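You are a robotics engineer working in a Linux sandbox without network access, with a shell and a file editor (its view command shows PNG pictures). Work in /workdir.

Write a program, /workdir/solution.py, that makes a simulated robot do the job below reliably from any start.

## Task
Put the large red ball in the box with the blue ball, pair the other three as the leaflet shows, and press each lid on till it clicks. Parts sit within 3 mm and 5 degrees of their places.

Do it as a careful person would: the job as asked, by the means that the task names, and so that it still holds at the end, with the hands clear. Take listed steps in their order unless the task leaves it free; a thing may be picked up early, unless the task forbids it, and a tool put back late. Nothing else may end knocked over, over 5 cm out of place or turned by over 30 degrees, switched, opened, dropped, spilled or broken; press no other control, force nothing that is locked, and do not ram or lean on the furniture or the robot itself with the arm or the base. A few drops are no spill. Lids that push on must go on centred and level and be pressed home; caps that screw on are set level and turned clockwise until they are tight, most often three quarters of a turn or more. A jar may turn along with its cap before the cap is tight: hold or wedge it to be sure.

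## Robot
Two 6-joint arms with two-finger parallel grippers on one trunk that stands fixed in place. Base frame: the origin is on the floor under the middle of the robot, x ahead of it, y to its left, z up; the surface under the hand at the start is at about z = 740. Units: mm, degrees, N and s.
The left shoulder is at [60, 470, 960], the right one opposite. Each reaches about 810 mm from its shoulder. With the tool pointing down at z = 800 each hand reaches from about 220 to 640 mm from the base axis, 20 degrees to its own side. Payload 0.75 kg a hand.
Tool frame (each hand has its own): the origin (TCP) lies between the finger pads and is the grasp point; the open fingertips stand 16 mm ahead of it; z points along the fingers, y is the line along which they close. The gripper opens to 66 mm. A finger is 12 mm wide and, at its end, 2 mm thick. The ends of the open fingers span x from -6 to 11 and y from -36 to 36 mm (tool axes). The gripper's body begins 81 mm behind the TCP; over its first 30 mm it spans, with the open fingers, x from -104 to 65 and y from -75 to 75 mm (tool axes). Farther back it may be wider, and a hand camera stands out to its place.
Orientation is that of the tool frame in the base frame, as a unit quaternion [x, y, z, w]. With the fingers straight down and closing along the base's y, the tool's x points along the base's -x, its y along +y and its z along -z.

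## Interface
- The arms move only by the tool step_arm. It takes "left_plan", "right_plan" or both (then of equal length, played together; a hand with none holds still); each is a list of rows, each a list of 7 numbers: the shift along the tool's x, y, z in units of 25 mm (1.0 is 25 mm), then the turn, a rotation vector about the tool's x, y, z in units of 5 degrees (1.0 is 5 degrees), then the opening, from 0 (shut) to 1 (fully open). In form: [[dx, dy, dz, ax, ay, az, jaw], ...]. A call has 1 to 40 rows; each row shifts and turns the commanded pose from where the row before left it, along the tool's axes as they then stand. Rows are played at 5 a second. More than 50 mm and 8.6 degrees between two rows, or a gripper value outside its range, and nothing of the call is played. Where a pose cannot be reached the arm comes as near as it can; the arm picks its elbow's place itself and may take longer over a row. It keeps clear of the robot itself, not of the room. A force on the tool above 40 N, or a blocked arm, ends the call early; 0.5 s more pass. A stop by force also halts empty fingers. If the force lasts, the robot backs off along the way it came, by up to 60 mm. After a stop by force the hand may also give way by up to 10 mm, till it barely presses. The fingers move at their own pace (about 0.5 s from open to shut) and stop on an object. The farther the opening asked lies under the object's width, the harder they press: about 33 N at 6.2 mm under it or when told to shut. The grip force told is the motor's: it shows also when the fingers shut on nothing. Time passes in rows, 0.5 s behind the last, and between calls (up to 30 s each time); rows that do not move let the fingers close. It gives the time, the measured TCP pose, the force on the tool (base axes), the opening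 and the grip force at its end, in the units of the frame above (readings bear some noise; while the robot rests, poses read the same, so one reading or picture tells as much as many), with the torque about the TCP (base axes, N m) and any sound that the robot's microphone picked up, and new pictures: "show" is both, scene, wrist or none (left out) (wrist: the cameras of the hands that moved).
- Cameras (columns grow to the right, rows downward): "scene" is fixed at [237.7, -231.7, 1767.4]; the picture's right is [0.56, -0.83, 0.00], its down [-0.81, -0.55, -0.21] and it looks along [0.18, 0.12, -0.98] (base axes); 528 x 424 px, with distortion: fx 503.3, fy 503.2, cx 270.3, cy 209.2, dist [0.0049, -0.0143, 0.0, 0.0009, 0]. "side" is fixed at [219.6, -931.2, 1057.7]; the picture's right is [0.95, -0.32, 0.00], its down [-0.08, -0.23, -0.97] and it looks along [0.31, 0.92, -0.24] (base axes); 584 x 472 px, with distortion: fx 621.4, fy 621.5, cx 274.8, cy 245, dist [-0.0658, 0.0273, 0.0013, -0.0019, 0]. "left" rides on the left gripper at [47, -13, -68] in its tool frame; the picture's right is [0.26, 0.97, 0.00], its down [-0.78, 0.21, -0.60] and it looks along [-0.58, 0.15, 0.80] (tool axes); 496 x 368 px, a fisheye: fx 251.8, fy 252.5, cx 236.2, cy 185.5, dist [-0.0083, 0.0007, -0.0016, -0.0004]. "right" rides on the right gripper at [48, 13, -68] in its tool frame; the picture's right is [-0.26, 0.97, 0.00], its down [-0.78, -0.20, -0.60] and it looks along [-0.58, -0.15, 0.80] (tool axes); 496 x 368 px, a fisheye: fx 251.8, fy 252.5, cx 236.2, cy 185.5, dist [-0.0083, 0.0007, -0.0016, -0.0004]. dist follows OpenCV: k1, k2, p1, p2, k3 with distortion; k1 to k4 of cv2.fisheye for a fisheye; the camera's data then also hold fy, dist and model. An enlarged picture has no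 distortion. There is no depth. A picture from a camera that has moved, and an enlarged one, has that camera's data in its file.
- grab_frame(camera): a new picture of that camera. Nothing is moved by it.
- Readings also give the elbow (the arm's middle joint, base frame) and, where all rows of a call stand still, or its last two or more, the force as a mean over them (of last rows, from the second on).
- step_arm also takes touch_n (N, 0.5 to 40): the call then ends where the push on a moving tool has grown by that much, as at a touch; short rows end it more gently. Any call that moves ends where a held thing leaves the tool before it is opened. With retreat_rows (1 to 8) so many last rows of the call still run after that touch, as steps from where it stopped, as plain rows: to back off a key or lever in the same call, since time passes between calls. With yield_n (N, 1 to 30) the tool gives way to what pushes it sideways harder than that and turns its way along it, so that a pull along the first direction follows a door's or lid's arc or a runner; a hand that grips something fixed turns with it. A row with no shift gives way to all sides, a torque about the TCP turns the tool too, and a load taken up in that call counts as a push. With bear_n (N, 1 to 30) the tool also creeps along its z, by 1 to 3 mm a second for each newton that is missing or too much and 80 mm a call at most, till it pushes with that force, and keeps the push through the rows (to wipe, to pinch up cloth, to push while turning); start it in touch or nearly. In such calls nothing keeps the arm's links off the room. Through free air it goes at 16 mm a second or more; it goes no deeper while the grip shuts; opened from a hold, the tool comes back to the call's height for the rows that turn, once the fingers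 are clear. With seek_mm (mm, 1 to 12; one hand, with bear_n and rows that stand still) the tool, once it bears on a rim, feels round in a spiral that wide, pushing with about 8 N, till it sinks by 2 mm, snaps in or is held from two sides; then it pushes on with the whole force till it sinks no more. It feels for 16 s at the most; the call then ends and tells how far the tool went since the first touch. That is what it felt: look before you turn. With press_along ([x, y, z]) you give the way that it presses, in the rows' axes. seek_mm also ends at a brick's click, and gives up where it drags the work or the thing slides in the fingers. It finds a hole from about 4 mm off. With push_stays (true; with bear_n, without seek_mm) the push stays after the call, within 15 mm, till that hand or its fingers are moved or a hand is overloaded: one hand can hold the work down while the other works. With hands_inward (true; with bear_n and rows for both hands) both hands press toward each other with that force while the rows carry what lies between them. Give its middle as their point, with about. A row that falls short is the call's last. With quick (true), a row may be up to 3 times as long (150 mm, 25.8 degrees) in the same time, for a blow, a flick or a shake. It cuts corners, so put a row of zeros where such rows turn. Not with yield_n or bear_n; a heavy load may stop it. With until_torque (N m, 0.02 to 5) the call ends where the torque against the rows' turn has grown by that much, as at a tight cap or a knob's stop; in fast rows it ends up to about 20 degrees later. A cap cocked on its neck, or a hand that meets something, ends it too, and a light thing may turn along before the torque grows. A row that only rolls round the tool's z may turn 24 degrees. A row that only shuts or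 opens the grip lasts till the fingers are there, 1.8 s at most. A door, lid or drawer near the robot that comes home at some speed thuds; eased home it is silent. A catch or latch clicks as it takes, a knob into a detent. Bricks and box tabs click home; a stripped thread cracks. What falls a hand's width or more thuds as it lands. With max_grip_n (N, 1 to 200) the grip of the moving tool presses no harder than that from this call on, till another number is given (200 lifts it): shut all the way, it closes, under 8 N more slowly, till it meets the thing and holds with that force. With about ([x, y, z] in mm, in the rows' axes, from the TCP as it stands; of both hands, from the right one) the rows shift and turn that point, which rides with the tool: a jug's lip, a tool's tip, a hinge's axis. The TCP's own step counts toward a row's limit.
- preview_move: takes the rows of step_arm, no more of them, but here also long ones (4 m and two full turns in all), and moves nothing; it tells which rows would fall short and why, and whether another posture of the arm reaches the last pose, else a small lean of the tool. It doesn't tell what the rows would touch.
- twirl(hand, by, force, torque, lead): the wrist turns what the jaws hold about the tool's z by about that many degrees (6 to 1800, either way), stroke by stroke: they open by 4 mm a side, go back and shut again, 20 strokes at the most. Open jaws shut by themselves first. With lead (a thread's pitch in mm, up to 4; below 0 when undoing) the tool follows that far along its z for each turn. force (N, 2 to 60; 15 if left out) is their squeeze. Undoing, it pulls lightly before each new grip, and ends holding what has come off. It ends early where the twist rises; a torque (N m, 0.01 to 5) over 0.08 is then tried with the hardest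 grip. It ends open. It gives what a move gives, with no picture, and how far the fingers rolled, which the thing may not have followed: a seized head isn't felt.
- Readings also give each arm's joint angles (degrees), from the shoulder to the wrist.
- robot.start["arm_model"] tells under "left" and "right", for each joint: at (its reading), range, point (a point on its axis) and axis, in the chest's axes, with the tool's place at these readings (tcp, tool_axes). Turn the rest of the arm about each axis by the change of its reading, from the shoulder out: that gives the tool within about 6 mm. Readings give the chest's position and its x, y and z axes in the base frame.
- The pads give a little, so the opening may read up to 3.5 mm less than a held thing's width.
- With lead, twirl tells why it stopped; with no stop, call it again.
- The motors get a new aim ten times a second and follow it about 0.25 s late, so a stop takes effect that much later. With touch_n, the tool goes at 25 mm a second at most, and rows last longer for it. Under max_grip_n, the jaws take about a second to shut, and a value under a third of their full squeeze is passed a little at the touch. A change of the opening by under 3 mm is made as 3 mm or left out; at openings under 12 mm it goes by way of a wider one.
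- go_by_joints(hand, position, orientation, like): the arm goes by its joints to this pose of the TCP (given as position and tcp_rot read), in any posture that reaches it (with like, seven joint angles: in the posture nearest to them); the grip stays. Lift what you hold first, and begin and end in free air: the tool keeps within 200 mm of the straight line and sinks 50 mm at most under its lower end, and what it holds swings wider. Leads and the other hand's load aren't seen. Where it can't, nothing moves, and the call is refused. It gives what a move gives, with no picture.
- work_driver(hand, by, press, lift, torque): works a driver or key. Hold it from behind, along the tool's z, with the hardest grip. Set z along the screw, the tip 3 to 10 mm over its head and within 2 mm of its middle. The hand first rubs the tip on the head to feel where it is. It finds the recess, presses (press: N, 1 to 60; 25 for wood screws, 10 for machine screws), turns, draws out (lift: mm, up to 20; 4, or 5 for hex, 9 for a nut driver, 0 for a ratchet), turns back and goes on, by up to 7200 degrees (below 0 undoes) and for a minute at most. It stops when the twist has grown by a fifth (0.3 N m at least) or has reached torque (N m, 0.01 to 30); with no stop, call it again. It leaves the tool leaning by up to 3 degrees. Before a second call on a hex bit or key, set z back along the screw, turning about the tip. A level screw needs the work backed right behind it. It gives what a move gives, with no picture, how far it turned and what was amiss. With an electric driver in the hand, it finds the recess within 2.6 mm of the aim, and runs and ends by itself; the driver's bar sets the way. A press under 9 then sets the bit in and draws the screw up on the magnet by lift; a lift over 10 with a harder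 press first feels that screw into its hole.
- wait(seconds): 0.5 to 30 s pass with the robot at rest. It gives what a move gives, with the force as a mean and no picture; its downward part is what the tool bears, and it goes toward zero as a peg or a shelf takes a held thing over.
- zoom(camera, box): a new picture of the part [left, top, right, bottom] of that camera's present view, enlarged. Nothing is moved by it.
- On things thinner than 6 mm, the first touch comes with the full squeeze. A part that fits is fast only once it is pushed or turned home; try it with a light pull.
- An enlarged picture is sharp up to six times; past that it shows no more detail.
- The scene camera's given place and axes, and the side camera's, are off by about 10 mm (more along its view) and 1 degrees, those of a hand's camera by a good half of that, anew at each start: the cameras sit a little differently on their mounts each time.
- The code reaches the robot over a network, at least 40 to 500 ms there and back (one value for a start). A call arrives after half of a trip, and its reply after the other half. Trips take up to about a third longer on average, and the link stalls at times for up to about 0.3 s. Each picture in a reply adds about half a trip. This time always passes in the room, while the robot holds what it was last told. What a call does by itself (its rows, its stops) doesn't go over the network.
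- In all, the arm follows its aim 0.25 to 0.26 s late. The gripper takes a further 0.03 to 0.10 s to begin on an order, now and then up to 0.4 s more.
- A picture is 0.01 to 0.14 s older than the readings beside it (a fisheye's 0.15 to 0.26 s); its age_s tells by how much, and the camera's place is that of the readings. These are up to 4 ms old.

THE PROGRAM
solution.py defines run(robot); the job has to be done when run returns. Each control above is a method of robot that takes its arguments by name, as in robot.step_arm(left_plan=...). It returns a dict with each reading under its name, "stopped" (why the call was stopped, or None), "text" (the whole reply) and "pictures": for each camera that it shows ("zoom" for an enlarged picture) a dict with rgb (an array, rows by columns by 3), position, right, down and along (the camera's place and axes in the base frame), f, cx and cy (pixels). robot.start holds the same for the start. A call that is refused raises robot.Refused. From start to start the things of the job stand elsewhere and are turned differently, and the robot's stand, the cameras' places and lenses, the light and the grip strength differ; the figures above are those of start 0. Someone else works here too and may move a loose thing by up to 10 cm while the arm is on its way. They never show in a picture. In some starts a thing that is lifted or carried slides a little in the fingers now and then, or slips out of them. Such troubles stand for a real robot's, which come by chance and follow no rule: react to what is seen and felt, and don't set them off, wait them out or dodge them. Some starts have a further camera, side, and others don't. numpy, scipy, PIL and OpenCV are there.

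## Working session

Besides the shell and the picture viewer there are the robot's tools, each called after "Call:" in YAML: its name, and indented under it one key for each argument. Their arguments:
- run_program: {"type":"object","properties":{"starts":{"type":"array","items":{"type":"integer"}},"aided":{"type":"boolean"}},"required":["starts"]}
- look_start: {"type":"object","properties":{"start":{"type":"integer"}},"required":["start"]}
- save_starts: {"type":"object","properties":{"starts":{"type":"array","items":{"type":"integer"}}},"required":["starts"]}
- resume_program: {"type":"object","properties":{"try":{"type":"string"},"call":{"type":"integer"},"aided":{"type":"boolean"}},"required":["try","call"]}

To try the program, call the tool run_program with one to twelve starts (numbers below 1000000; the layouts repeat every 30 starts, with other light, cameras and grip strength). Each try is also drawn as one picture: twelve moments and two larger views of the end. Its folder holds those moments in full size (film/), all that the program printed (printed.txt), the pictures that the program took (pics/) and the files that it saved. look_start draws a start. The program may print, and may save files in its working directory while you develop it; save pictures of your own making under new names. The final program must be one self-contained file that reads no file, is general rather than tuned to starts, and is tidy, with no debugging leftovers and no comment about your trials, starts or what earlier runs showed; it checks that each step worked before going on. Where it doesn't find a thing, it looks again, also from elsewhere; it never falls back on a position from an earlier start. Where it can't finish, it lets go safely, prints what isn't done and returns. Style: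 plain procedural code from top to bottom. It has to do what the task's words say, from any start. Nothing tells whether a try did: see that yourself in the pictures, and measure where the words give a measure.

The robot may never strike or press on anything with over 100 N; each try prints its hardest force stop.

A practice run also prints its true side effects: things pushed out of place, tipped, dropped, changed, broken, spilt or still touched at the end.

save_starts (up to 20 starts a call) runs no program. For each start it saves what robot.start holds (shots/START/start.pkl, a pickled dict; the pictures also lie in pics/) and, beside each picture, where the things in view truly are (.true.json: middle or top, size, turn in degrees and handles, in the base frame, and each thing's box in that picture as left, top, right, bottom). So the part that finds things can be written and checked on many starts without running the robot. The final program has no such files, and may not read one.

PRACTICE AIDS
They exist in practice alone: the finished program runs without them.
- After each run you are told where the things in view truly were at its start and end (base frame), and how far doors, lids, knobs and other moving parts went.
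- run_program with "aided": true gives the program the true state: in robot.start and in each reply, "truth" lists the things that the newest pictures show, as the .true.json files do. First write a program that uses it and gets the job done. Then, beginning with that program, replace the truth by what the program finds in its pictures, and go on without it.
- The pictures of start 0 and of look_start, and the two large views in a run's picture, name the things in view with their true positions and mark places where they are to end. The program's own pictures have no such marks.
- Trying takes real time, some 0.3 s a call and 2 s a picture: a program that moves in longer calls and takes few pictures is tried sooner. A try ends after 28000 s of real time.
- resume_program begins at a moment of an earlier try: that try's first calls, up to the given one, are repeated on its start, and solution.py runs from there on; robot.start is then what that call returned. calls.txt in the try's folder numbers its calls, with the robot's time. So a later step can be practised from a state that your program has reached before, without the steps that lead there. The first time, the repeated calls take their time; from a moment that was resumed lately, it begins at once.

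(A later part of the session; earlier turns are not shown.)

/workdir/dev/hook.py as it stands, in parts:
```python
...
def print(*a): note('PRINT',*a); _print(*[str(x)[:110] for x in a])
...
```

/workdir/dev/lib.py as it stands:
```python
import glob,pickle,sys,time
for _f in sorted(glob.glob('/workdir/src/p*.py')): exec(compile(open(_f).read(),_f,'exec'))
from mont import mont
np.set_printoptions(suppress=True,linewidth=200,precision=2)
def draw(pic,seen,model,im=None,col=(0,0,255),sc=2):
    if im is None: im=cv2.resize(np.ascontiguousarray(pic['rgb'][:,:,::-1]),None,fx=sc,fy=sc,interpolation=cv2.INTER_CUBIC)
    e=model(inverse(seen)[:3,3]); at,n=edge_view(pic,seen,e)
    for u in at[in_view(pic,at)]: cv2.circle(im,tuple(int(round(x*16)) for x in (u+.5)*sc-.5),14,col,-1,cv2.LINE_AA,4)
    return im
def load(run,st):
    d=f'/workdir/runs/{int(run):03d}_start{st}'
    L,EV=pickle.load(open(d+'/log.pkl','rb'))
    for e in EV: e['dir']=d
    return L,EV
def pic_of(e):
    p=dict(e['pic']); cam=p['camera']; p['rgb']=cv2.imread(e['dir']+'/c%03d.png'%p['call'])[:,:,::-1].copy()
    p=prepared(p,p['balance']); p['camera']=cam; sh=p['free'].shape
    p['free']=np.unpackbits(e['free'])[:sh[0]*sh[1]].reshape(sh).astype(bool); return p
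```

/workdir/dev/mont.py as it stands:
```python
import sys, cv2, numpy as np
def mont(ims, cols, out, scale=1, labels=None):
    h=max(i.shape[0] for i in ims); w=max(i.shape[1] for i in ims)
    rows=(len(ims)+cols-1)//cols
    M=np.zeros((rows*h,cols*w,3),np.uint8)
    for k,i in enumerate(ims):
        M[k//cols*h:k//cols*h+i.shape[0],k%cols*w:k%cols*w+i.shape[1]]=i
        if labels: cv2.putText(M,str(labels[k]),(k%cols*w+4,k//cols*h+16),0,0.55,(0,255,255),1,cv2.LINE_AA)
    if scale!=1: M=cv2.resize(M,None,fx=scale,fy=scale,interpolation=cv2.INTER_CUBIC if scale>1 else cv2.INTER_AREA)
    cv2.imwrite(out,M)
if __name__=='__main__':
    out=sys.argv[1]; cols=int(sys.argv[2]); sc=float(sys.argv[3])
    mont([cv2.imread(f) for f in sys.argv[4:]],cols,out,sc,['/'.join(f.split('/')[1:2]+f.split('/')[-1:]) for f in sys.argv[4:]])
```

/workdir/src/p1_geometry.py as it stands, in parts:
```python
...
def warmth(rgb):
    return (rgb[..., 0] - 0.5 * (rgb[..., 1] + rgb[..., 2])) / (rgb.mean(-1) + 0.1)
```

View /workdir/tmp/m.png

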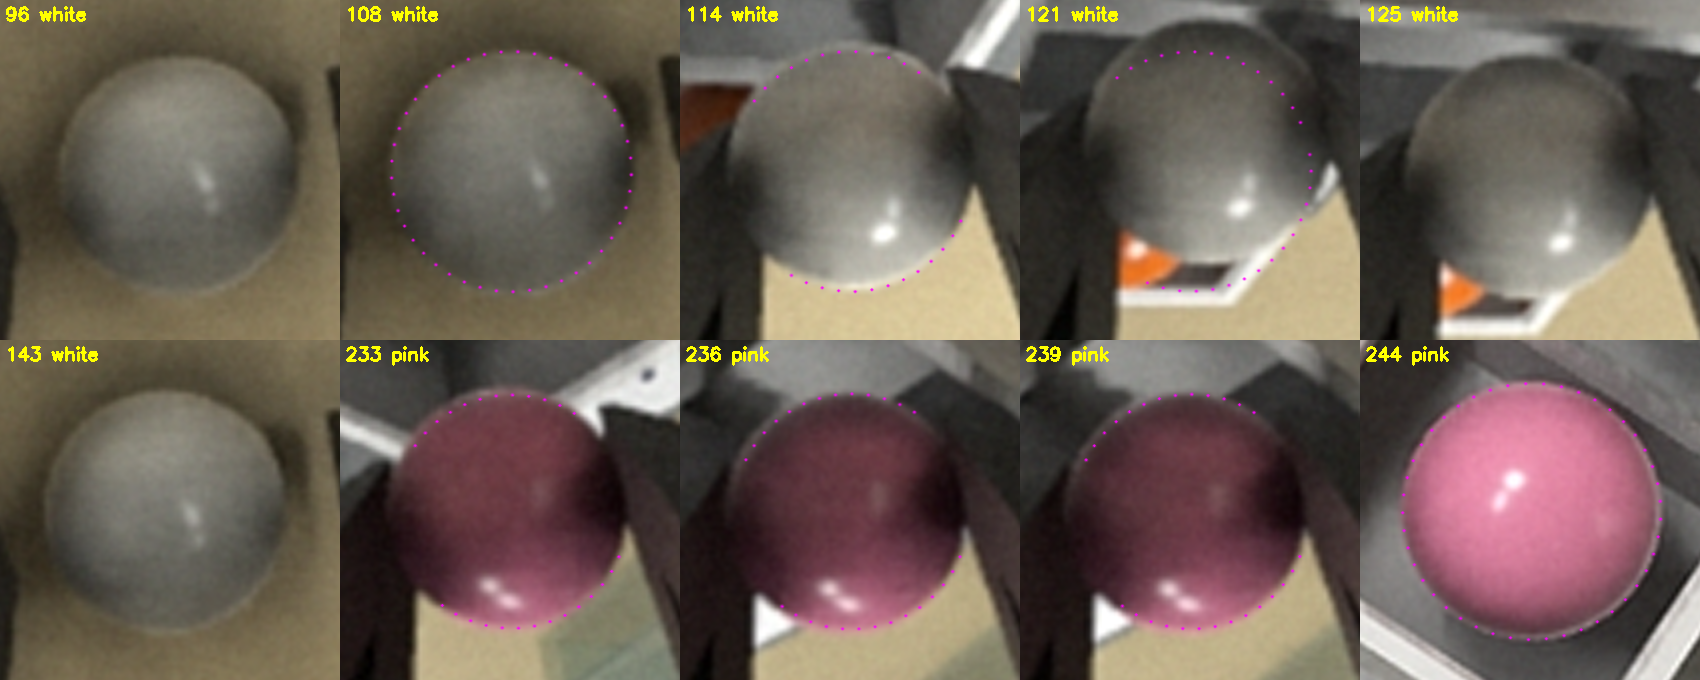

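```bash
cd /workdir && python3 - <<'E'
import pickle
L,EV=pickle.load(open('runs/016_start0/log.pkl','rb'))
for i in (57,84,242,243):
    print(i,L[i][0]); 
    for t in L[i][2].get('truth',[]):
        if 'ball' in t['name'] and 'large' in t['name'] or 'box' in t['name'] or 'rack' in t['name']: print('   ',{k:v for k,v in t.items() if k!='box'})
E
grep -v "sight True\|settle\|\] ball " runs/016_start0/notes.txt | cut -c1-150 | awk -F'[][]' '$2>256' | head -90
```

```text
57 zoom
    {'name': 'sample box', 'centre': [485.0, 30.0, 759.0], 'size': [48.0, 74.0, 22.0], 'yaw': -90.0, 'tilt': 0, 'foot_top_z': [748.0, 770.0]}
    {'name': 'large ball', 'centre': [502.0, 30.0, 763.0], 'size': [22.0, 22.0, 22.0], 'yaw': -90.0, 'tilt': 0, 'foot_top_z': [752.0, 774.0]}
    {'name': 'sample box', 'centre': [485.0, -50.0, 759.0], 'size': [48.0, 74.0, 22.0], 'yaw': -90.0, 'tilt': 0, 'foot_top_z': [748.0, 770.0]}
    {'name': 'large ball', 'centre': [502.0, -50.0, 763.0], 'size': [22.0, 22.0, 22.0], 'yaw': -90.0, 'tilt': 0, 'foot_top_z': [752.0, 774.0]}
    {'name': 'sample box', 'centre': [485.0, -130.0, 759.0], 'size': [48.0, 74.0, 22.0], 'yaw': -90.0, 'tilt': 0, 'foot_top_z': [748.0, 770.0]}
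    {'name': 'large ball', 'centre': [501.0, -130.0, 763.0], 'size': [22.0, 22.0, 22.0], 'yaw': -90.0, 'tilt': 0, 'foot_top_z': [752.0, 774.0]}
    {'name': 'sample box', 'centre': [485.0, -210.0, 759.0], 'size': [48.0, 74.0, 22.0], 'yaw': -90.0, 'tilt': 0, 'foot_top_z': [748.0, 770.0]}
    {'name': 'large ball', 'centre': [502.0, -210.0, 763.0], 'size': [22.0, 22.0, 22.0], 'yaw': -90.0, 'tilt': 0, 'foot_top_z': [752.0, 774.0]}
    {'name': 'large ball', 'centre': [326.0, -252.0, 751.0], 'size': [22.0, 22.0, 22.0], 'yaw': 107.0, 'tilt': 0, 'foot_top_z': [740.0, 762.0]}
    {'name': 'large ball', 'centre': [266.0, -34.0, 751.0], 'size': [22.0, 22.0, 22.0], 'yaw': -162.0, 'tilt': 0, 'foot_top_z': [740.0, 762.0]}
    {'name': 'large ball', 'centre': [467.0, -129.0, 763.0], 'size': [22.0, 22.0, 22.0], 'yaw': -121.0, 'tilt': 30, 'foot_top_z': [748.0, 778.0]}
    {'name': 'large ball', 'centre': [416.0, 63.0, 759.0], 'size': [22.0, 22.0, 22.0], 'yaw': 115.0, 'tilt': 0, 'foot_top_z': [748.0, 770.0]}
    {'name': 'box lid', 'centre': [492.0, 176.0, 749.0], 'size': [48.0, 74.0, 19.0], 'yaw': -94.0, 'tilt': 0, 'foot_top_z': [740.0, 759.0]}
    {'name': 'box lid', 'centre': [320.0, -156.0, 749.0], 'size': [48.0, 74.0, 19.0], 'yaw': -69.0, 'tilt': 0, 'foot_top_z': [740.0, 759.0]}
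    {'name': 'box lid', 'centre': [413.0, -344.0, 749.0], 'size': [48.0, 74.0, 19.0], 'yaw': 77.0, 'tilt': 0, 'foot_top_z': [740.0, 759.0]}
    {'name': 'box lid', 'centre': [529.0, -318.0, 749.0], 'size': [48.0, 74.0, 19.0], 'yaw': 5.0, 'tilt': 0, 'foot_top_z': [740.0, 759.0]}
84 zoom
    {'name': 'sample box', 'centre': [485.0, 30.0, 759.0], 'size': [48.0, 74.0, 22.0], 'yaw': -90.0, 'tilt': 0, 'foot_top_z': [748.0, 770.0]}
    {'name': 'large ball', 'centre': [502.0, 30.0, 763.0], 'size': [22.0, 22.0, 22.0], 'yaw': -90.0, 'tilt': 0, 'foot_top_z': [752.0, 774.0]}
    {'name': 'sample box', 'centre': [485.0, -50.0, 759.0], 'size': [48.0, 74.0, 22.0], 'yaw': -90.0, 'tilt': 0, 'foot_top_z': [748.0, 770.0]}
    {'name': 'large ball', 'centre': [501.0, -50.0, 763.0], 'size': [22.0, 22.0, 22.0], 'yaw': -90.0, 'tilt': 0, 'foot_top_z': [752.0, 774.0]}
    {'name': 'sample box', 'centre': [485.0, -130.0, 759.0], 'size': [48.0, 74.0, 22.0], 'yaw': -90.0, 'tilt': 0, 'foot_top_z': [748.0, 770.0]}
    {'name': 'large ball', 'centre': [501.0, -130.0, 763.0], 'size': [22.0, 22.0, 22.0], 'yaw': -90.0, 'tilt': 0, 'foot_top_z': [752.0, 774.0]}
    {'name': 'sample box', 'centre': [485.0, -210.0, 759.0], 'size': [48.0, 74.0, 22.0], 'yaw': -90.0, 'tilt': 0, 'foot_top_z': [748.0, 770.0]}
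    {'name': 'large ball', 'centre': [502.0, -210.0, 763.0], 'size': [22.0, 22.0, 22.0], 'yaw': -90.0, 'tilt': 0, 'foot_top_z': [752.0, 774.0]}
    {'name': 'large ball', 'centre': [326.0, -252.0, 751.0], 'size': [22.0, 22.0, 22.0], 'yaw': 107.0, 'tilt': 0, 'foot_top_z': [740.0, 762.0]}
    {'name': 'large ball', 'centre': [468.0, -50.0, 763.0], 'size': [22.0, 22.0, 22.0], 'yaw': -129.0, 'tilt': 30, 'foot_top_z': [747.0, 779.0]}
    {'name': 'large ball', 'centre': [467.0, -129.0, 763.0], 'size': [22.0, 22.0, 22.0], 'yaw': -121.0, 'tilt': 30, 'foot_top_z': [748.0, 778.0]}
    {'name': 'large ball', 'centre': [416.0, 63.0, 759.0], 'size': [22.0, 22.0, 22.0], 'yaw': 115.0, 'tilt': 0, 'foot_top_z': [748.0, 770.0]}
    {'name': 'box lid', 'centre': [492.0, 176.0, 749.0], 'size': [48.0, 74.0, 19.0], 'yaw': -94.0, 'tilt': 0, 'foot_top_z': [740.0, 759.0]}
    {'name': 'box lid', 'centre': [320.0, -156.0, 749.0], 'size': [48.0, 74.0, 19.0], 'yaw': -69.0, 'tilt': 0, 'foot_top_z': [740.0, 759.0]}
    {'name': 'box lid', 'centre': [413.0, -344.0, 749.0], 'size': [48.0, 74.0, 19.0], 'yaw': 77.0, 'tilt': 0, 'foot_top_z': [740.0, 759.0]}
    {'name': 'box lid', 'centre': [529.0, -318.0, 749.0], 'size': [48.0, 74.0, 19.0], 'yaw': 5.0, 'tilt': 0, 'foot_top_z': [740.0, 759.0]}
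242 grab_frame
    {'name': 'sample box', 'centre': [485.0, 30.0, 759.0], 'size': [48.0, 74.0, 22.0], 'yaw': -90.0, 'tilt': 0, 'foot_top_z': [748.0, 770.0]}
    {'name': 'large ball', 'centre': [502.0, 30.0, 763.0], 'size': [22.0, 22.0, 22.0], 'yaw': -90.0, 'tilt': 0, 'foot_top_z': [752.0, 774.0]}
    {'name': 'sample box', 'centre': [485.0, -50.0, 759.0], 'size': [48.0, 74.0, 22.0], 'yaw': -90.0, 'tilt': 0, 'foot_top_z': [748.0, 770.0]}
    {'name': 'large ball', 'centre': [501.0, -50.0, 763.0], 'size': [22.0, 22.0, 22.0], 'yaw': -90.0, 'tilt': 0, 'foot_top_z': [752.0, 774.0]}
    {'name': 'sample box', 'centre': [485.0, -130.0, 759.0], 'size': [48.0, 74.0, 22.0], 'yaw': -90.0, 'tilt': 0, 'foot_top_z': [748.0, 770.0]}
    {'name': 'large ball', 'centre': [501.0, -130.0, 763.0], 'size': [22.0, 22.0, 22.0], 'yaw': -90.0, 'tilt': 0, 'foot_top_z': [752.0, 774.0]}
    {'name': 'sample box', 'centre': [485.0, -210.0, 759.0], 'size': [48.0, 74.0, 22.0], 'yaw': -90.0, 'tilt': 0, 'foot_top_z': [748.0, 770.0]}
    {'name': 'large ball', 'centre': [501.0, -212.0, 763.0], 'size': [22.0, 22.0, 22.0], 'yaw': -90.0, 'tilt': 11, 'foot_top_z': [750.0, 776.0]}
    {'name': 'large ball', 'centre': [325.0, -254.0, 751.0], 'size': [22.0, 22.0, 22.0], 'yaw': 108.0, 'tilt': 3, 'foot_top_z': [739.0, 763.0]}
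    {'name': 'large ball', 'centre': [468.0, -50.0, 763.0], 'size': [22.0, 22.0, 22.0], 'yaw': -129.0, 'tilt': 30, 'foot_top_z': [747.0, 779.0]}
    {'name': 'large ball', 'centre': [467.0, -129.0, 763.0], 'size': [22.0, 22.0, 22.0], 'yaw': -121.0, 'tilt': 30, 'foot_top_z': [748.0, 778.0]}
    {'name': 'large ball', 'centre': [471.0, -213.0, 763.0], 'size': [22.0, 22.0, 22.0], 'yaw': -141.0, 'tilt': 14, 'foot_top_z': [749.0, 777.0]}
    {'name': 'box lid', 'centre': [492.0, 176.0, 749.0], 'size': [48.0, 74.0, 19.0], 'yaw': -94.0, 'tilt': 0, 'foot_top_z': [740.0, 759.0]}
    {'name': 'box lid', 'centre': [320.0, -156.0, 749.0], 'size': [48.0, 74.0, 19.0], 'yaw': -69.0, 'tilt': 0, 'foot_top_z': [740.0, 759.0]}
    {'name': 'box lid', 'centre': [413.0, -344.0, 749.0], 'size': [48.0, 74.0, 19.0], 'yaw': 77.0, 'tilt': 0, 'foot_top_z': [740.0, 759.0]}
    {'name': 'box lid', 'centre': [529.0, -318.0, 749.0], 'size': [48.0, 74.0, 19.0], 'yaw': 5.0, 'tilt': 0, 'foot_top_z': [740.0, 759.0]}
243 zoom
    {'name': 'sample box', 'centre': [485.0, 30.0, 759.0], 'size': [48.0, 74.0, 22.0], 'yaw': -90.0, 'tilt': 0, 'foot_top_z': [748.0, 770.0]}
    {'name': 'large ball', 'centre': [502.0, 30.0, 763.0], 'size': [22.0, 22.0, 22.0], 'yaw': -90.0, 'tilt': 0, 'foot_top_z': [752.0, 774.0]}
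    {'name': 'sample box', 'centre': [485.0, -50.0, 759.0], 'size': [48.0, 74.0, 22.0], 'yaw': -90.0, 'tilt': 0, 'foot_top_z': [748.0, 770.0]}
    {'name': 'large ball', 'centre': [501.0, -50.0, 763.0], 'size': [22.0, 22.0, 22.0], 'yaw': -90.0, 'tilt': 0, 'foot_top_z': [752.0, 774.0]}
    {'name': 'sample box', 'centre': [485.0, -130.0, 759.0], 'size': [48.0, 74.0, 22.0], 'yaw': -90.0, 'tilt': 0, 'foot_top_z': [748.0, 770.0]}
    {'name': 'large ball', 'centre': [501.0, -130.0, 763.0], 'size': [22.0, 22.0, 22.0], 'yaw': -90.0, 'tilt': 0, 'foot_top_z': [752.0, 774.0]}
    {'name': 'sample box', 'centre': [485.0, -210.0, 759.0], 'size': [48.0, 74.0, 22.0], 'yaw': -90.0, 'tilt': 0, 'foot_top_z': [748.0, 770.0]}
    {'name': 'large ball', 'centre': [501.0, -212.0, 763.0], 'size': [22.0, 22.0, 22.0], 'yaw': -90.0, 'tilt': 11, 'foot_top_z': [750.0, 776.0]}
    {'name': 'large ball', 'centre': [325.0, -254.0, 751.0], 'size': [22.0, 22.0, 22.0], 'yaw': 108.0, 'tilt': 3, 'foot_top_z': [739.0, 763.0]}
    {'name': 'large ball', 'centre': [468.0, -50.0, 763.0], 'size': [22.0, 22.0, 22.0], 'yaw': -129.0, 'tilt': 30, 'foot_top_z': [747.0, 779.0]}
    {'name': 'large ball', 'centre': [467.0, -129.0, 763.0], 'size': [22.0, 22.0, 22.0], 'yaw': -121.0, 'tilt': 30, 'foot_top_z': [748.0, 778.0]}
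    {'name': 'large ball', 'centre': [471.0, -213.0, 763.0], 'size': [22.0, 22.0, 22.0], 'yaw': -141.0, 'tilt': 14, 'foot_top_z': [749.0, 777.0]}
    {'name': 'box lid', 'centre': [492.0, 176.0, 749.0], 'size': [48.0, 74.0, 19.0], 'yaw': -94.0, 'tilt': 0, 'foot_top_z': [740.0, 759.0]}
    {'name': 'box lid', 'centre': [320.0, -156.0, 749.0], 'size': [48.0, 74.0, 19.0], 'yaw': -69.0, 'tilt': 0, 'foot_top_z': [740.0, 759.0]}
    {'name': 'box lid', 'centre': [413.0, -344.0, 749.0], 'size': [48.0, 74.0, 19.0], 'yaw': 77.0, 'tilt': 0, 'foot_top_z': [740.0, 759.0]}
    {'name': 'box lid', 'centre': [529.0, -318.0, 749.0], 'size': [48.0, 74.0, 19.0], 'yaw': 5.0, 'tilt': 0, 'foot_top_z': [740.0, 759.0]}
[257] lid 0.77 [431. -350. 749.] [-0.9 -0.1 -0.1 -0. -0. -1.3]
[257] lid 0.87 [337. -162. 749.] [-1.2 -1.2 0. -0. -0. -2.3]
[257] lid 0.62 [547. -323. 749.] [-1. -1. -0.1 0. -0. -0.8]
[257] lid 0.46 [507. 170. 749.] [-1.1 -1.7 -0.1 0. -0. -4.3]
[257] lid 0.30 [442. -532. 749.] [7.8 -3.7 0. 0. 0. 1.8]
[260] lid 0.45 [508. 171. 749.] [-0. 2.9 -0.7 -0. 0. -3.8]
[264] lid 0.69 [506. 170. 749.] [2.1 1.9 -0.2 -0. -0. -3.6]
[264] LIDS [431. -350. 749. -13.] [337. -162. 749. 22.] [547. -323. 749. -85.] [506. 170. 749. -4.]
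[264] PICK_LID right [337. -162. 749.] [0. -0.] q [50. 43. 94. -1. 43. 30.]
[269] lid 0.68 [337. -162. 748.] [0.2 -0. -1.3 -0.4 -0.1 -0.2]
[272] lid 0.64 [337. -162. 749.] [-0.6 -0.5 1.2 0.1 -0.1 0.1]
[275] grip 47.10 33.70
[276] lid 0.72 [337. -161. 772.] [-1. -0.1 0.1 0.8 0.4 -0.2]
[276] PUT_LID right 2 [501. -136. 771.] [-0. 0.] q [39. 61. 54. 0. 65. -140.]
[280] lid 0.40 [501. -135. 788.] [0.2 0.2 -0.2 0.3 -0.1 -0.1]
[284] lid 0.44 [502. -134. 782.] [-0.3 -0. 0.3 -0.1 0. 0.1]
[285] moved put_lid 770.00 [0.9 0.7 2.5 0.3 -0.2 -0. ] F [0.5 0.4 2.7]
[287] PRESS 2
[291] lid 0.39 [502. -135. 772.] [0.2 0.4 0.4 -0.5 0.5 -0.2]
[294] moved press_lid 781.00 [-0.7 0.3 1.5 -0.2 0.2 -0. ] F [-2.7 -1.7 2.6]
[295] push 8 [-0.8 -0.6 14.5] [-0.2 0.6 1.1]
[296] push 13 [-1.9 -1.3 18.1] [-0.3 0.6 0.9]
[297] TEXT ['heard: snap']
[297] push 18 [-1.1 -1.1 21.8] [-0.3 0.3 -0.2]
[301] lid 0.74 [431. -350. 749.] [-1. -0. -0.1 0. -0. -1.4]
[301] lid 0.62 [547. -323. 749.] [-1.1 -1. -0.1 0. -0. -0.5]
[301] lid 0.45 [507. 170. 749.] [-1.2 -1.7 -0.1 0. -0. -4.5]
[304] lid 0.42 [507. 171. 748.] [-0.6 2.7 -1. -0. 0. -4. ]
[308] lid 0.63 [506. 169. 749.] [2.5 3.2 -0.1 -0. 0. -3.4]
[308] LIDS [431. -350. 749. -13.] [547. -323. 749. -84.] [506. 169. 749. -3.]
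[308] PICK_LID right [431. -350. 749.] [-2. 0.] q [16. 44. 93. 7. 53. 26.]
[313] lid 0.95 [430. -350. 749.] [-0.7 -0.6 -0.7 -0.3 0. 0.5]
[316] lid 0.92 [430. -350. 749.] [0.1 0. 0. 0.1 -0.2 -0.1]
[318] grip 47.10 33.30
[319] lid 0.92 [430. -350. 772.] [0.2 -0.2 0. -0.1 -0.4 -0. ]
[319] PUT_LID right 1 [501. -56. 771.] [2. -0.] q [49. 67. 43. -11. 63. -126.]
[324] lid 0.55 [504. -56. 791.] [-2.8 -0.3 2.7 -0.3 -2.8 -0.1]
[330] lid 0.42 [502. -55. 783.] [-1.8 -0.3 2.1 0.5 -1. -0.3]
[335] lid 0.55 [500. -54. 788.] [1.1 -1.3 6.3 -0.3 -0.2 -0.1]
[346] lid 0.57 [501. -53. 786.] [2.2 -0.3 2.3 0.2 -0.2 0.1]
[357] lid 0.58 [501. -53. 786.] [0.7 -0. 0.1 0.1 -1.7 -0.1]
[368] lid 0.59 [500. -54. 786.] [0.9 -0. 0.5 0.1 -1.7 -0. ]
[378] TEXT ['heard: snap']
[379] lid 0.57 [500. -53. 785.] [1. -0.2 1. 0.2 -2.2 -0.1]
[390] lid 0.59 [498. -53. 785.] [0.9 -0. 0.2 -0.1 -3.4 -0.2]
[401] lid 0.57 [496. -53. 786.] [1.7 -0. 0.6 0.1 -3.7 -0. ]
[412] lid 0.54 [494. -53. 786.] [1.7 0.1 1.5 0.9 -3.7 0.1]
[414] TEXT ['stops so far: 1, the hardest at 41 N', 'stopped in row 6 (right hand): the force on the tool passed its limit at 41 N (the readings are f
[414] PRINT Trying again: right arm: stopped in row 6 (right hand): the force on the tool passed its limit at 41 N (the readings are from after the st
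[415] TEXT ['stops so far: 1, the hardest at 41 N']
[416] TEXT ['stops so far: 1, the hardest at 41 N']
[416] SET_DOWN right [430. -350. 749.] [-2. 0.] q [16. 44. 93. 7. 53. 26.]
[417] TEXT ['stops so far: 1, the hardest at 41 N']
[418] TEXT ['stops so far: 1, the hardest at 41 N']
[419] TEXT ['stops so far: 1, the hardest at 41 N']
[420] TEXT ['stops so far: 1, the hardest at 41 N']
[420] moved travel 761.00 [-0.9 -4.4 -2.1 -0.2 0.2 -0.3] F [-1.2 -0.2 7.4]
[421] TEXT ['stops so far: 1, the hardest at 41 N']
[421] moved set_down 749.00 [1.3 -3.3 8.4 -0. -0.1 -0.2] F [-4.2 -3.7 22.2]
[422] TEXT ['stops so far: 1, the hardest at 41 N']
[423] TEXT ['stops so far: 1, the hardest at 41 N']
[424] TEXT ['stops so far: 1, the hardest at 41 N']
[425] TEXT ['stops so far: 1, the hardest at 41 N']
[426] TEXT ['stops so far: 2, the hardest at 41 N', 'stopped in row 10 (right hand): the force on the tool passed its limit at 40 N (the readings are 
[426] PRINT Giving up: right arm: stopped in row 10 (right hand): the force on the tool passed its limit at 40 N (the readings are from after the stop
[427] TEXT ['stops so far: 2, the hardest at 41 N']
[428] TEXT ['stops so far: 2, the hardest at 41 N']
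[428] SET_DOWN right [430. -350. 749.] [-2. 0.] q [16. 44. 93. 7. 53. 26.]
[429] TEXT ['stops so far: 2, the hardest at 41 N']
[430] TEXT ['stops so far: 2, the hardest at 41 N']
[430] moved travel 761.00 [-4.3 3.2 -4.3 0.2 0.7 0.4] F [-2. -1.7 13.2]
[431] TEXT ['stops so far: 3, the hardest at 41 N', 'stopped in row 8 (right hand): the force on the tool passed its limit at 40 N (the readings are f
[431] PRINT The hands could not be drawn back: right arm: stopped in row 8 (right hand): the force on the tool passed its limit at 40 N (the readings 
[431] PRINT Not done: no lid has clicked on the box with the green ball.
[431] PRINT Not done: the white ball is not in its place beside the orange one.
[431] PRINT Not done: no lid has clicked on the box with the orange ball.
[431] PRINT Not done: the pink ball is not in its place beside the black one.
[431] PRINT Not done: no lid has clicked on the box with the black ball.
[431] cpu 72.84
```

```bash
cd /workdir && python3 dev/show.py 16 0 3 1.3 280 284 319 324 330 335
```

```text
(no output)
```

View /workdir/tmp/m.png

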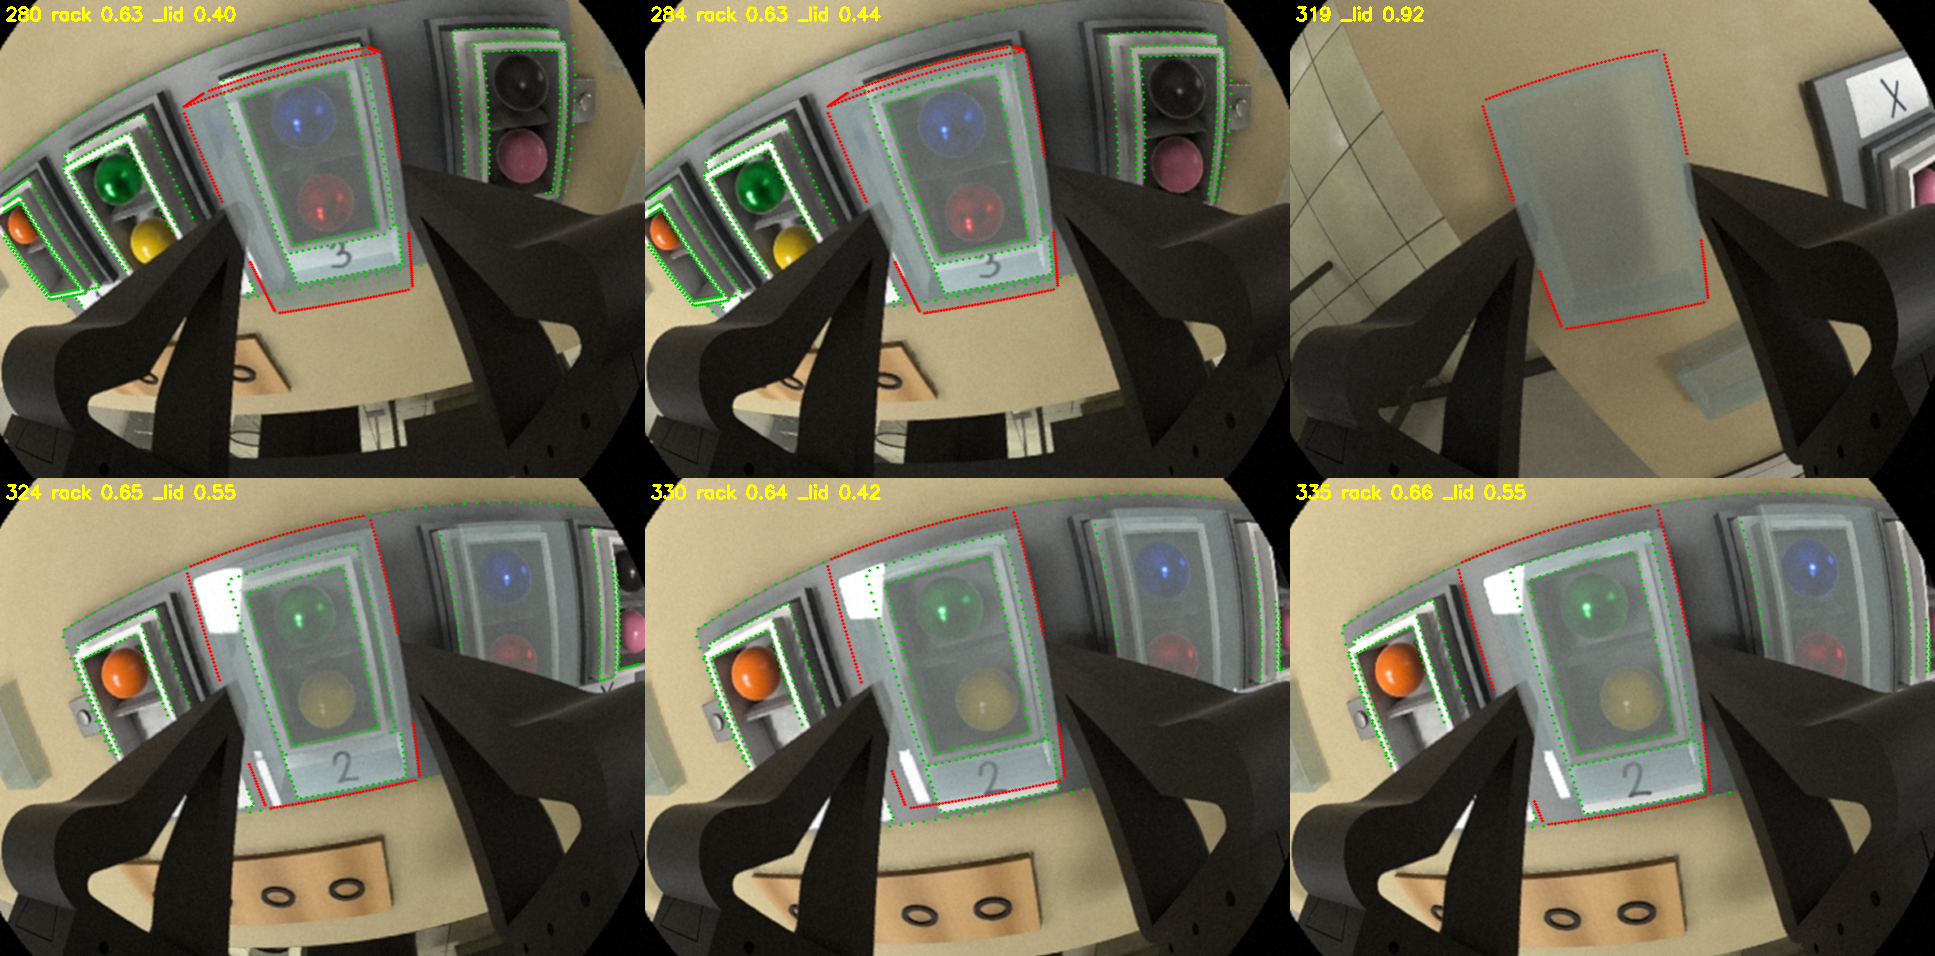

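```bash
cd /workdir && cat > tmp/ch.py <<'E'
import sys; sys.path.insert(0,'/workdir/dev')
exec(open('/workdir/dev/lib.py').read())
rows=[]
for st in (0,17,24):
    L,EV=load(16,st)
    print(st,[(e['pic']['call'],round(e['fit']['share'],2)) for e in EV if e['kind']=='fit' and e['by']=='fit_lid' and abs(e['spread'][3]-2.5)<.01])
    print(st,'seated',[(e['pic']['call'],round(e['fit']['share'],2)) for e in EV if e['kind']=='fit' and e['by']=='fit_lid' and abs(e['spread'][3]-1.5)<.01])
E
python3 tmp/ch.py | sed 's/np.float64//g'; grep -v "sight True\|settle\|\] ball \|stops so" runs/016_start17/notes.txt | cut -c1-130 | grep -n -A22 "PUT_LID" | head -90
```

```text
0 [(276, (0.72)), (280, (0.4)), (284, (0.44)), (319, (0.92)), (324, (0.55)), (330, (0.42)), (335, (0.55)), (346, (0.57)), (357, (0.58)), (368, (0.59)), (379, (0.57)), (390, (0.59)), (401, (0.57)), (412, (0.54))]
0 seated [(291, (0.39))]
17 [(264, (0.68)), (268, (0.59)), (279, (0.58)), (285, (0.58)), (312, (0.66)), (317, (0.49)), (320, (0.48)), (323, (0.38)), (327, (0.37)), (357, (0.86)), (362, (0.43)), (373, (0.46)), (384, (0.49)), (395, (0.47)), (406, (0.22))]
17 seated [(291, (0.36)), (334, (0.36))]
24 [(335, (0.94)), (339, (0.49)), (341, (0.37)), (352, (0.4)), (361, (0.39)), (402, (0.66)), (406, (0.51)), (411, (0.54))]
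24 seated [(367, (0.41)), (417, (0.33))]
105:[264] PUT_LID right 3 [496. -173. 770.] [-0. -0.] q [35. 58. 59. 2. 62. 36.]
106-[268] lid 0.59 [494. -174. 789.] [0.4 -0.1 -0.2 -0.1 0.6 -0.1]
107-[279] lid 0.58 [495. -171. 783.] [0. -0. 0.2 0.1 0.4 -0. ]
108-[285] lid 0.58 [493. -173. 782.] [-0. -0. -0.1 -0.2 -0.3 0. ]
109-[286] moved put_lid 768.00 [1. -0.5 2.8 0.1 -0.2 0. ] F [-0.9 0.2 -0.7]
110-[288] PRESS 3
111-[291] lid 0.36 [495. -173. 770.] [1.4 -0.2 -1.6 -0.4 -0.7 -0.6]
112-[294] moved press_lid 781.00 [-0.6 0.3 1.8 0.1 0.1 0. ] F [0.1 0.6 -0.8]
113-[295] push 8 [0.2 0.5 10.2] [0.1 0.5 1.1]
114-[296] push 13 [0.4 0.7 16.1] [-0.2 0.2 0.7]
115-[297] TEXT ['heard: snap']
116-[297] push 18 [2.2 2.2 18.9] [-0.1 0.2 -0.2]
117-[301] lid 0.54 [390. -266. 749.] [-1.7 0.2 -0.2 0. -0. 3.8]
118-[301] lid 0.75 [341. -88. 749.] [0.1 -1.2 -0.1 0. -0. 1.2]
119-[301] lid 0.51 [585. -41. 749.] [-0.2 -3. -0.1 0. -0. -2.4]
120-[301] lid 0.00 [820. -520. 749.] [-0.2 1.8 0. -0. 0. -0.8]
121-[301] LIDS [390. -266. 749. -86.] [341. -88. 749. -77.] [585. -41. 749. -68.]
122-[301] PICK_LID right [341. -88. 749.] [0. -0.] q [55. 51. 77. 3. 50. 133.]
123-[305] lid 0.74 [339. -89. 749.] [0.7 -1.8 -0.3 -0.3 -0.9 -0.1]
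124-[308] lid 0.58 [340. -89. 750.] [0.2 0.4 0.6 -0.1 0.4 0.1]
125-[311] grip 47.00 32.80
126-[312] lid 0.66 [341. -87. 774.] [-0.3 -0.1 -0.6 0.2 -0.3 0.2]
127:[312] PUT_LID right 2 [492. -93. 772.] [0. 0.] q [42. 67. 40. 3. 71. -137.]
128-[317] lid 0.49 [492. -92. 784.] [1.1 0.3 -3.4 -0.8 -4.3 -0.5]
129-[320] lid 0.48 [493. -93. 782.] [0. -0.3 0.1 -0.9 -0.2 0.2]
130-[321] moved put_lid 774.00 [2.7 2.5 7.3 0.5 -0.5 -0.1] F [2.4 2.3 6.1]
131-[322] moved put_lid 788.00 [-0.8 -1.4 1.4 -0.1 0.1 -0.2] F [-2.5 -2. -0.4]
132-[323] lid 0.38 [492. -94. 788.] [-0.4 -0.4 2.5 2. 1.3 0.6]
133-[327] lid 0.37 [492. -93. 782.] [-0. 0.1 0.2 -0.4 0.2 -0. ]
134-[328] moved put_lid 771.00 [-0.2 0.2 1.6 0. 0. -0. ] F [0. -1. 0.6]
135-[330] PRESS 2
136-[334] lid 0.36 [491. -92. 769.] [-1.3 0.4 -2.4 -0.5 4. 1. ]
137-[339] moved press_lid 781.00 [0.5 0.2 1.7 0.1 -0.1 0.1] F [1.5 1.2 5.2]
138-[340] push 8 [-1.3 0.1 13.4] [0.5 0.3 1.2]
139-[341] push 13 [-2.4 -0.9 17.4] [0.1 0.3 1. ]
140-[342] TEXT ['heard: snap']
141-[342] push 18 [2.6 2.4 21.6] [-0.1 0. -0.1]
142-[346] lid 0.56 [390. -266. 749.] [-1.6 0.2 -0.2 0. -0. 3.8]
143-[346] lid 0.54 [585. -41. 749.] [-0.1 -3. -0.1 0. -0. -2.8]
144-[346] lid 0.00 [818. -520. 749.] [0.1 0.5 0. -0. -0. 0.1]
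145-[346] lid 0.01 [181. 335. 749.] [-2.6 -0.5 0. 0. -0. 1. ]
146-[346] lid 0.26 [220. -322. 749.] [-1.8 3.6 -0. 0. -0. 1. ]
147-[346] LIDS [390. -266. 749. -86.] [585. -41. 749. -69.]
148-[346] PICK_LID right [390. -266. 749.] [-0. 4.] q [22. 37. 110. 45. 30. 73.]
149-[351] lid 0.97 [389. -266. 748.] [-0.1 -1.5 -1. -0.1 0.2 -0.4]
--
153:[357] PUT_LID right 1 [493. -13. 770.] [4. 0.] q [53. 71. 36. -18. 59. -118.]
154-[361] moved travel 786.00 [2.3 3.1 13.7 0.6 -1.1 0.4] F [-0.7 0.6 7.3]
155-[362] lid 0.43 [489. -10. 797.] [4. -0.2 -3.6 1.1 -3.7 0.2]
156-[373] lid 0.46 [487. -8. 796.] [6.7 1. -0. 1.1 -1.5 -0. ]
157-[384] lid 0.49 [491. -8. 794.] [5.7 -0.8 2. 0.8 -2. 0.3]
158-[395] lid 0.47 [492. -7. 791.] [3.4 -0.8 3.3 0.7 -3. -0.5]
159-[406] lid 0.22 [496. -29. 772.] [-1. 1.8 0.4 0.5 0.4 0.2]
160-[406] PRINT Trying again: a lid is not where it was
161-[406] SET_DOWN right [388. -265. 748.] [-0. 4.] q [22. 38. 110. 46. 30. 72.]
162-[407] moved travel 802.00 [-10.1 -10.1 -26.8 -2.5 2.2 -0.3] F [-0.7 3.8 7.1]
163-[411] moved travel 760.00 [7.3 4.5 14.4 1.2 -1.4 -0.2] F [-5.6 -3.8 19.8]
164-[412] PRINT Giving up: right arm: stopped in row 17 (right hand): the force on the tool passed its limit at 40 N (the readings are
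165-[414] SET_DOWN right [388. -265. 748.] [-0. 4.] q [22. 38. 110. 46. 30. 72.]
166-[416] PRINT The hands could not be drawn back: right arm: stopped in row 10 (right hand): the force on the tool passed its limit a
167-[416] PRINT Not done: no lid has clicked on the box with the green ball.
168-[416] PRINT Not done: the white ball is not in its place beside the orange one.
169-[416] PRINT Not done: no lid has clicked on the box with the orange ball.
170-[416] cpu 56.32
```

```bash
cd /workdir && cat > tmp/ch.py <<'E'
import sys; sys.path.insert(0,'/workdir/dev')
exec(open('/workdir/dev/lib.py').read())
rows=[]
for st,c in ((0,324),(17,317),(17,362),(24,341)):
    L,EV=load(16,st)
    e=[e for e in EV if e['pic']['call']==c][0]; p=pic_of(e); rgb=cv2.GaussianBlur(p['colour'],(0,0),0.8)
    m=rgb.mean(2)+0.1
    g=(rgb@[-0.646,1,-0.354])/m
    f=lambda a,lo,hi:np.repeat(np.uint8(np.clip((a-lo)/(hi-lo),0,1)*255)[...,None],3,2)
    rows.append(np.hstack([p['rgb'][:,:,::-1],f(-warmth(rgb),-.06,.12),f(g,-.03,.07)]))
cv2.imwrite('tmp/m.png',np.vstack(rows))
E
python3 tmp/ch.py
```

```text
(no output)
```

View /workdir/tmp/m.png

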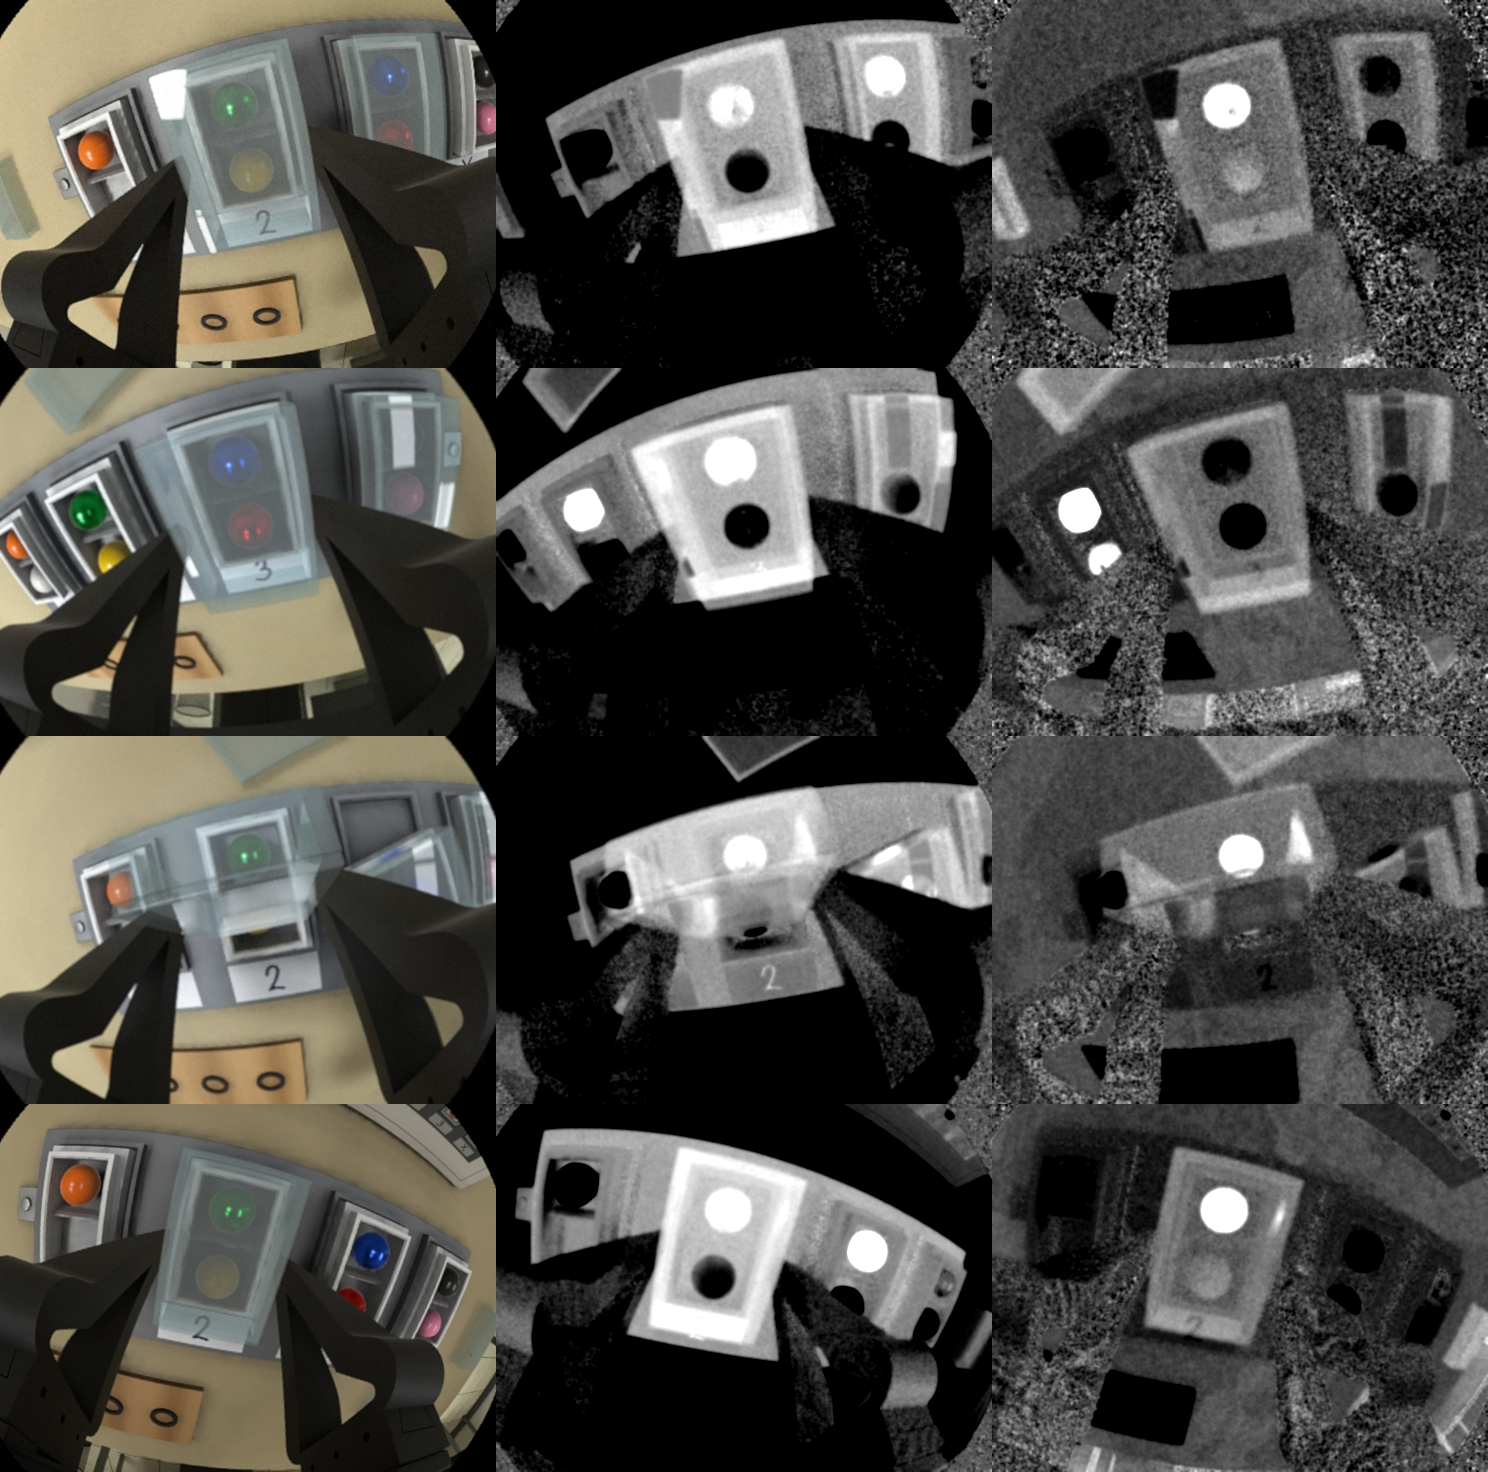

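```bash
cd /workdir && awk -F'[][]' '$2>345 && $2<364' runs/016_start17/notes.txt | cut -c1-150; ls runs/016_start17/c3[456]*; python3 dev/show.py 16 17 3 1.2 346 351 354 357 362 373
```

```text
[346] lid 0.56 [390. -266. 749.] [-1.6 0.2 -0.2 0. -0. 3.8]
[346] lid 0.54 [585. -41. 749.] [-0.1 -3. -0.1 0. -0. -2.8]
[346] lid 0.00 [818. -520. 749.] [0.1 0.5 0. -0. -0. 0.1]
[346] lid 0.01 [181. 335. 749.] [-2.6 -0.5 0. 0. -0. 1. ]
[346] lid 0.26 [220. -322. 749.] [-1.8 3.6 -0. 0. -0. 1. ]
[346] LIDS [390. -266. 749. -86.] [585. -41. 749. -69.]
[346] PICK_LID right [390. -266. 749.] [-0. 4.] q [22. 37. 110. 45. 30. 73.]
[351] lid 0.97 [389. -266. 748.] [-0.1 -1.5 -1. -0.1 0.2 -0.4]
[354] lid 0.86 [389. -267. 748.] [0.2 -0.1 0.1 0. -0.2 0.2]
[354] settle 0 [-0.2 1.7 -0.8 0.3 -0. 0.6]
[356] grip 47.00 33.30
[357] lid 0.86 [388. -267. 771.] [1.7 -0.1 1.1 0.1 -0.6 -0.5]
[357] PUT_LID right 1 [493. -13. 770.] [4. 0.] q [53. 71. 36. -18. 59. -118.]
[361] moved travel 786.00 [2.3 3.1 13.7 0.6 -1.1 0.4] F [-0.7 0.6 7.3]
[362] sight True 0.51 423 [-0.9 -0.8 0.1 0.3 -0.9 -0.3]
[362] lid 0.43 [489. -10. 797.] [4. -0.2 -3.6 1.1 -3.7 0.2]
runs/016_start17/c346.png
runs/016_start17/c351.png
runs/016_start17/c354.png
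runs/016_start17/c357.png
runs/016_start17/c362.png
```

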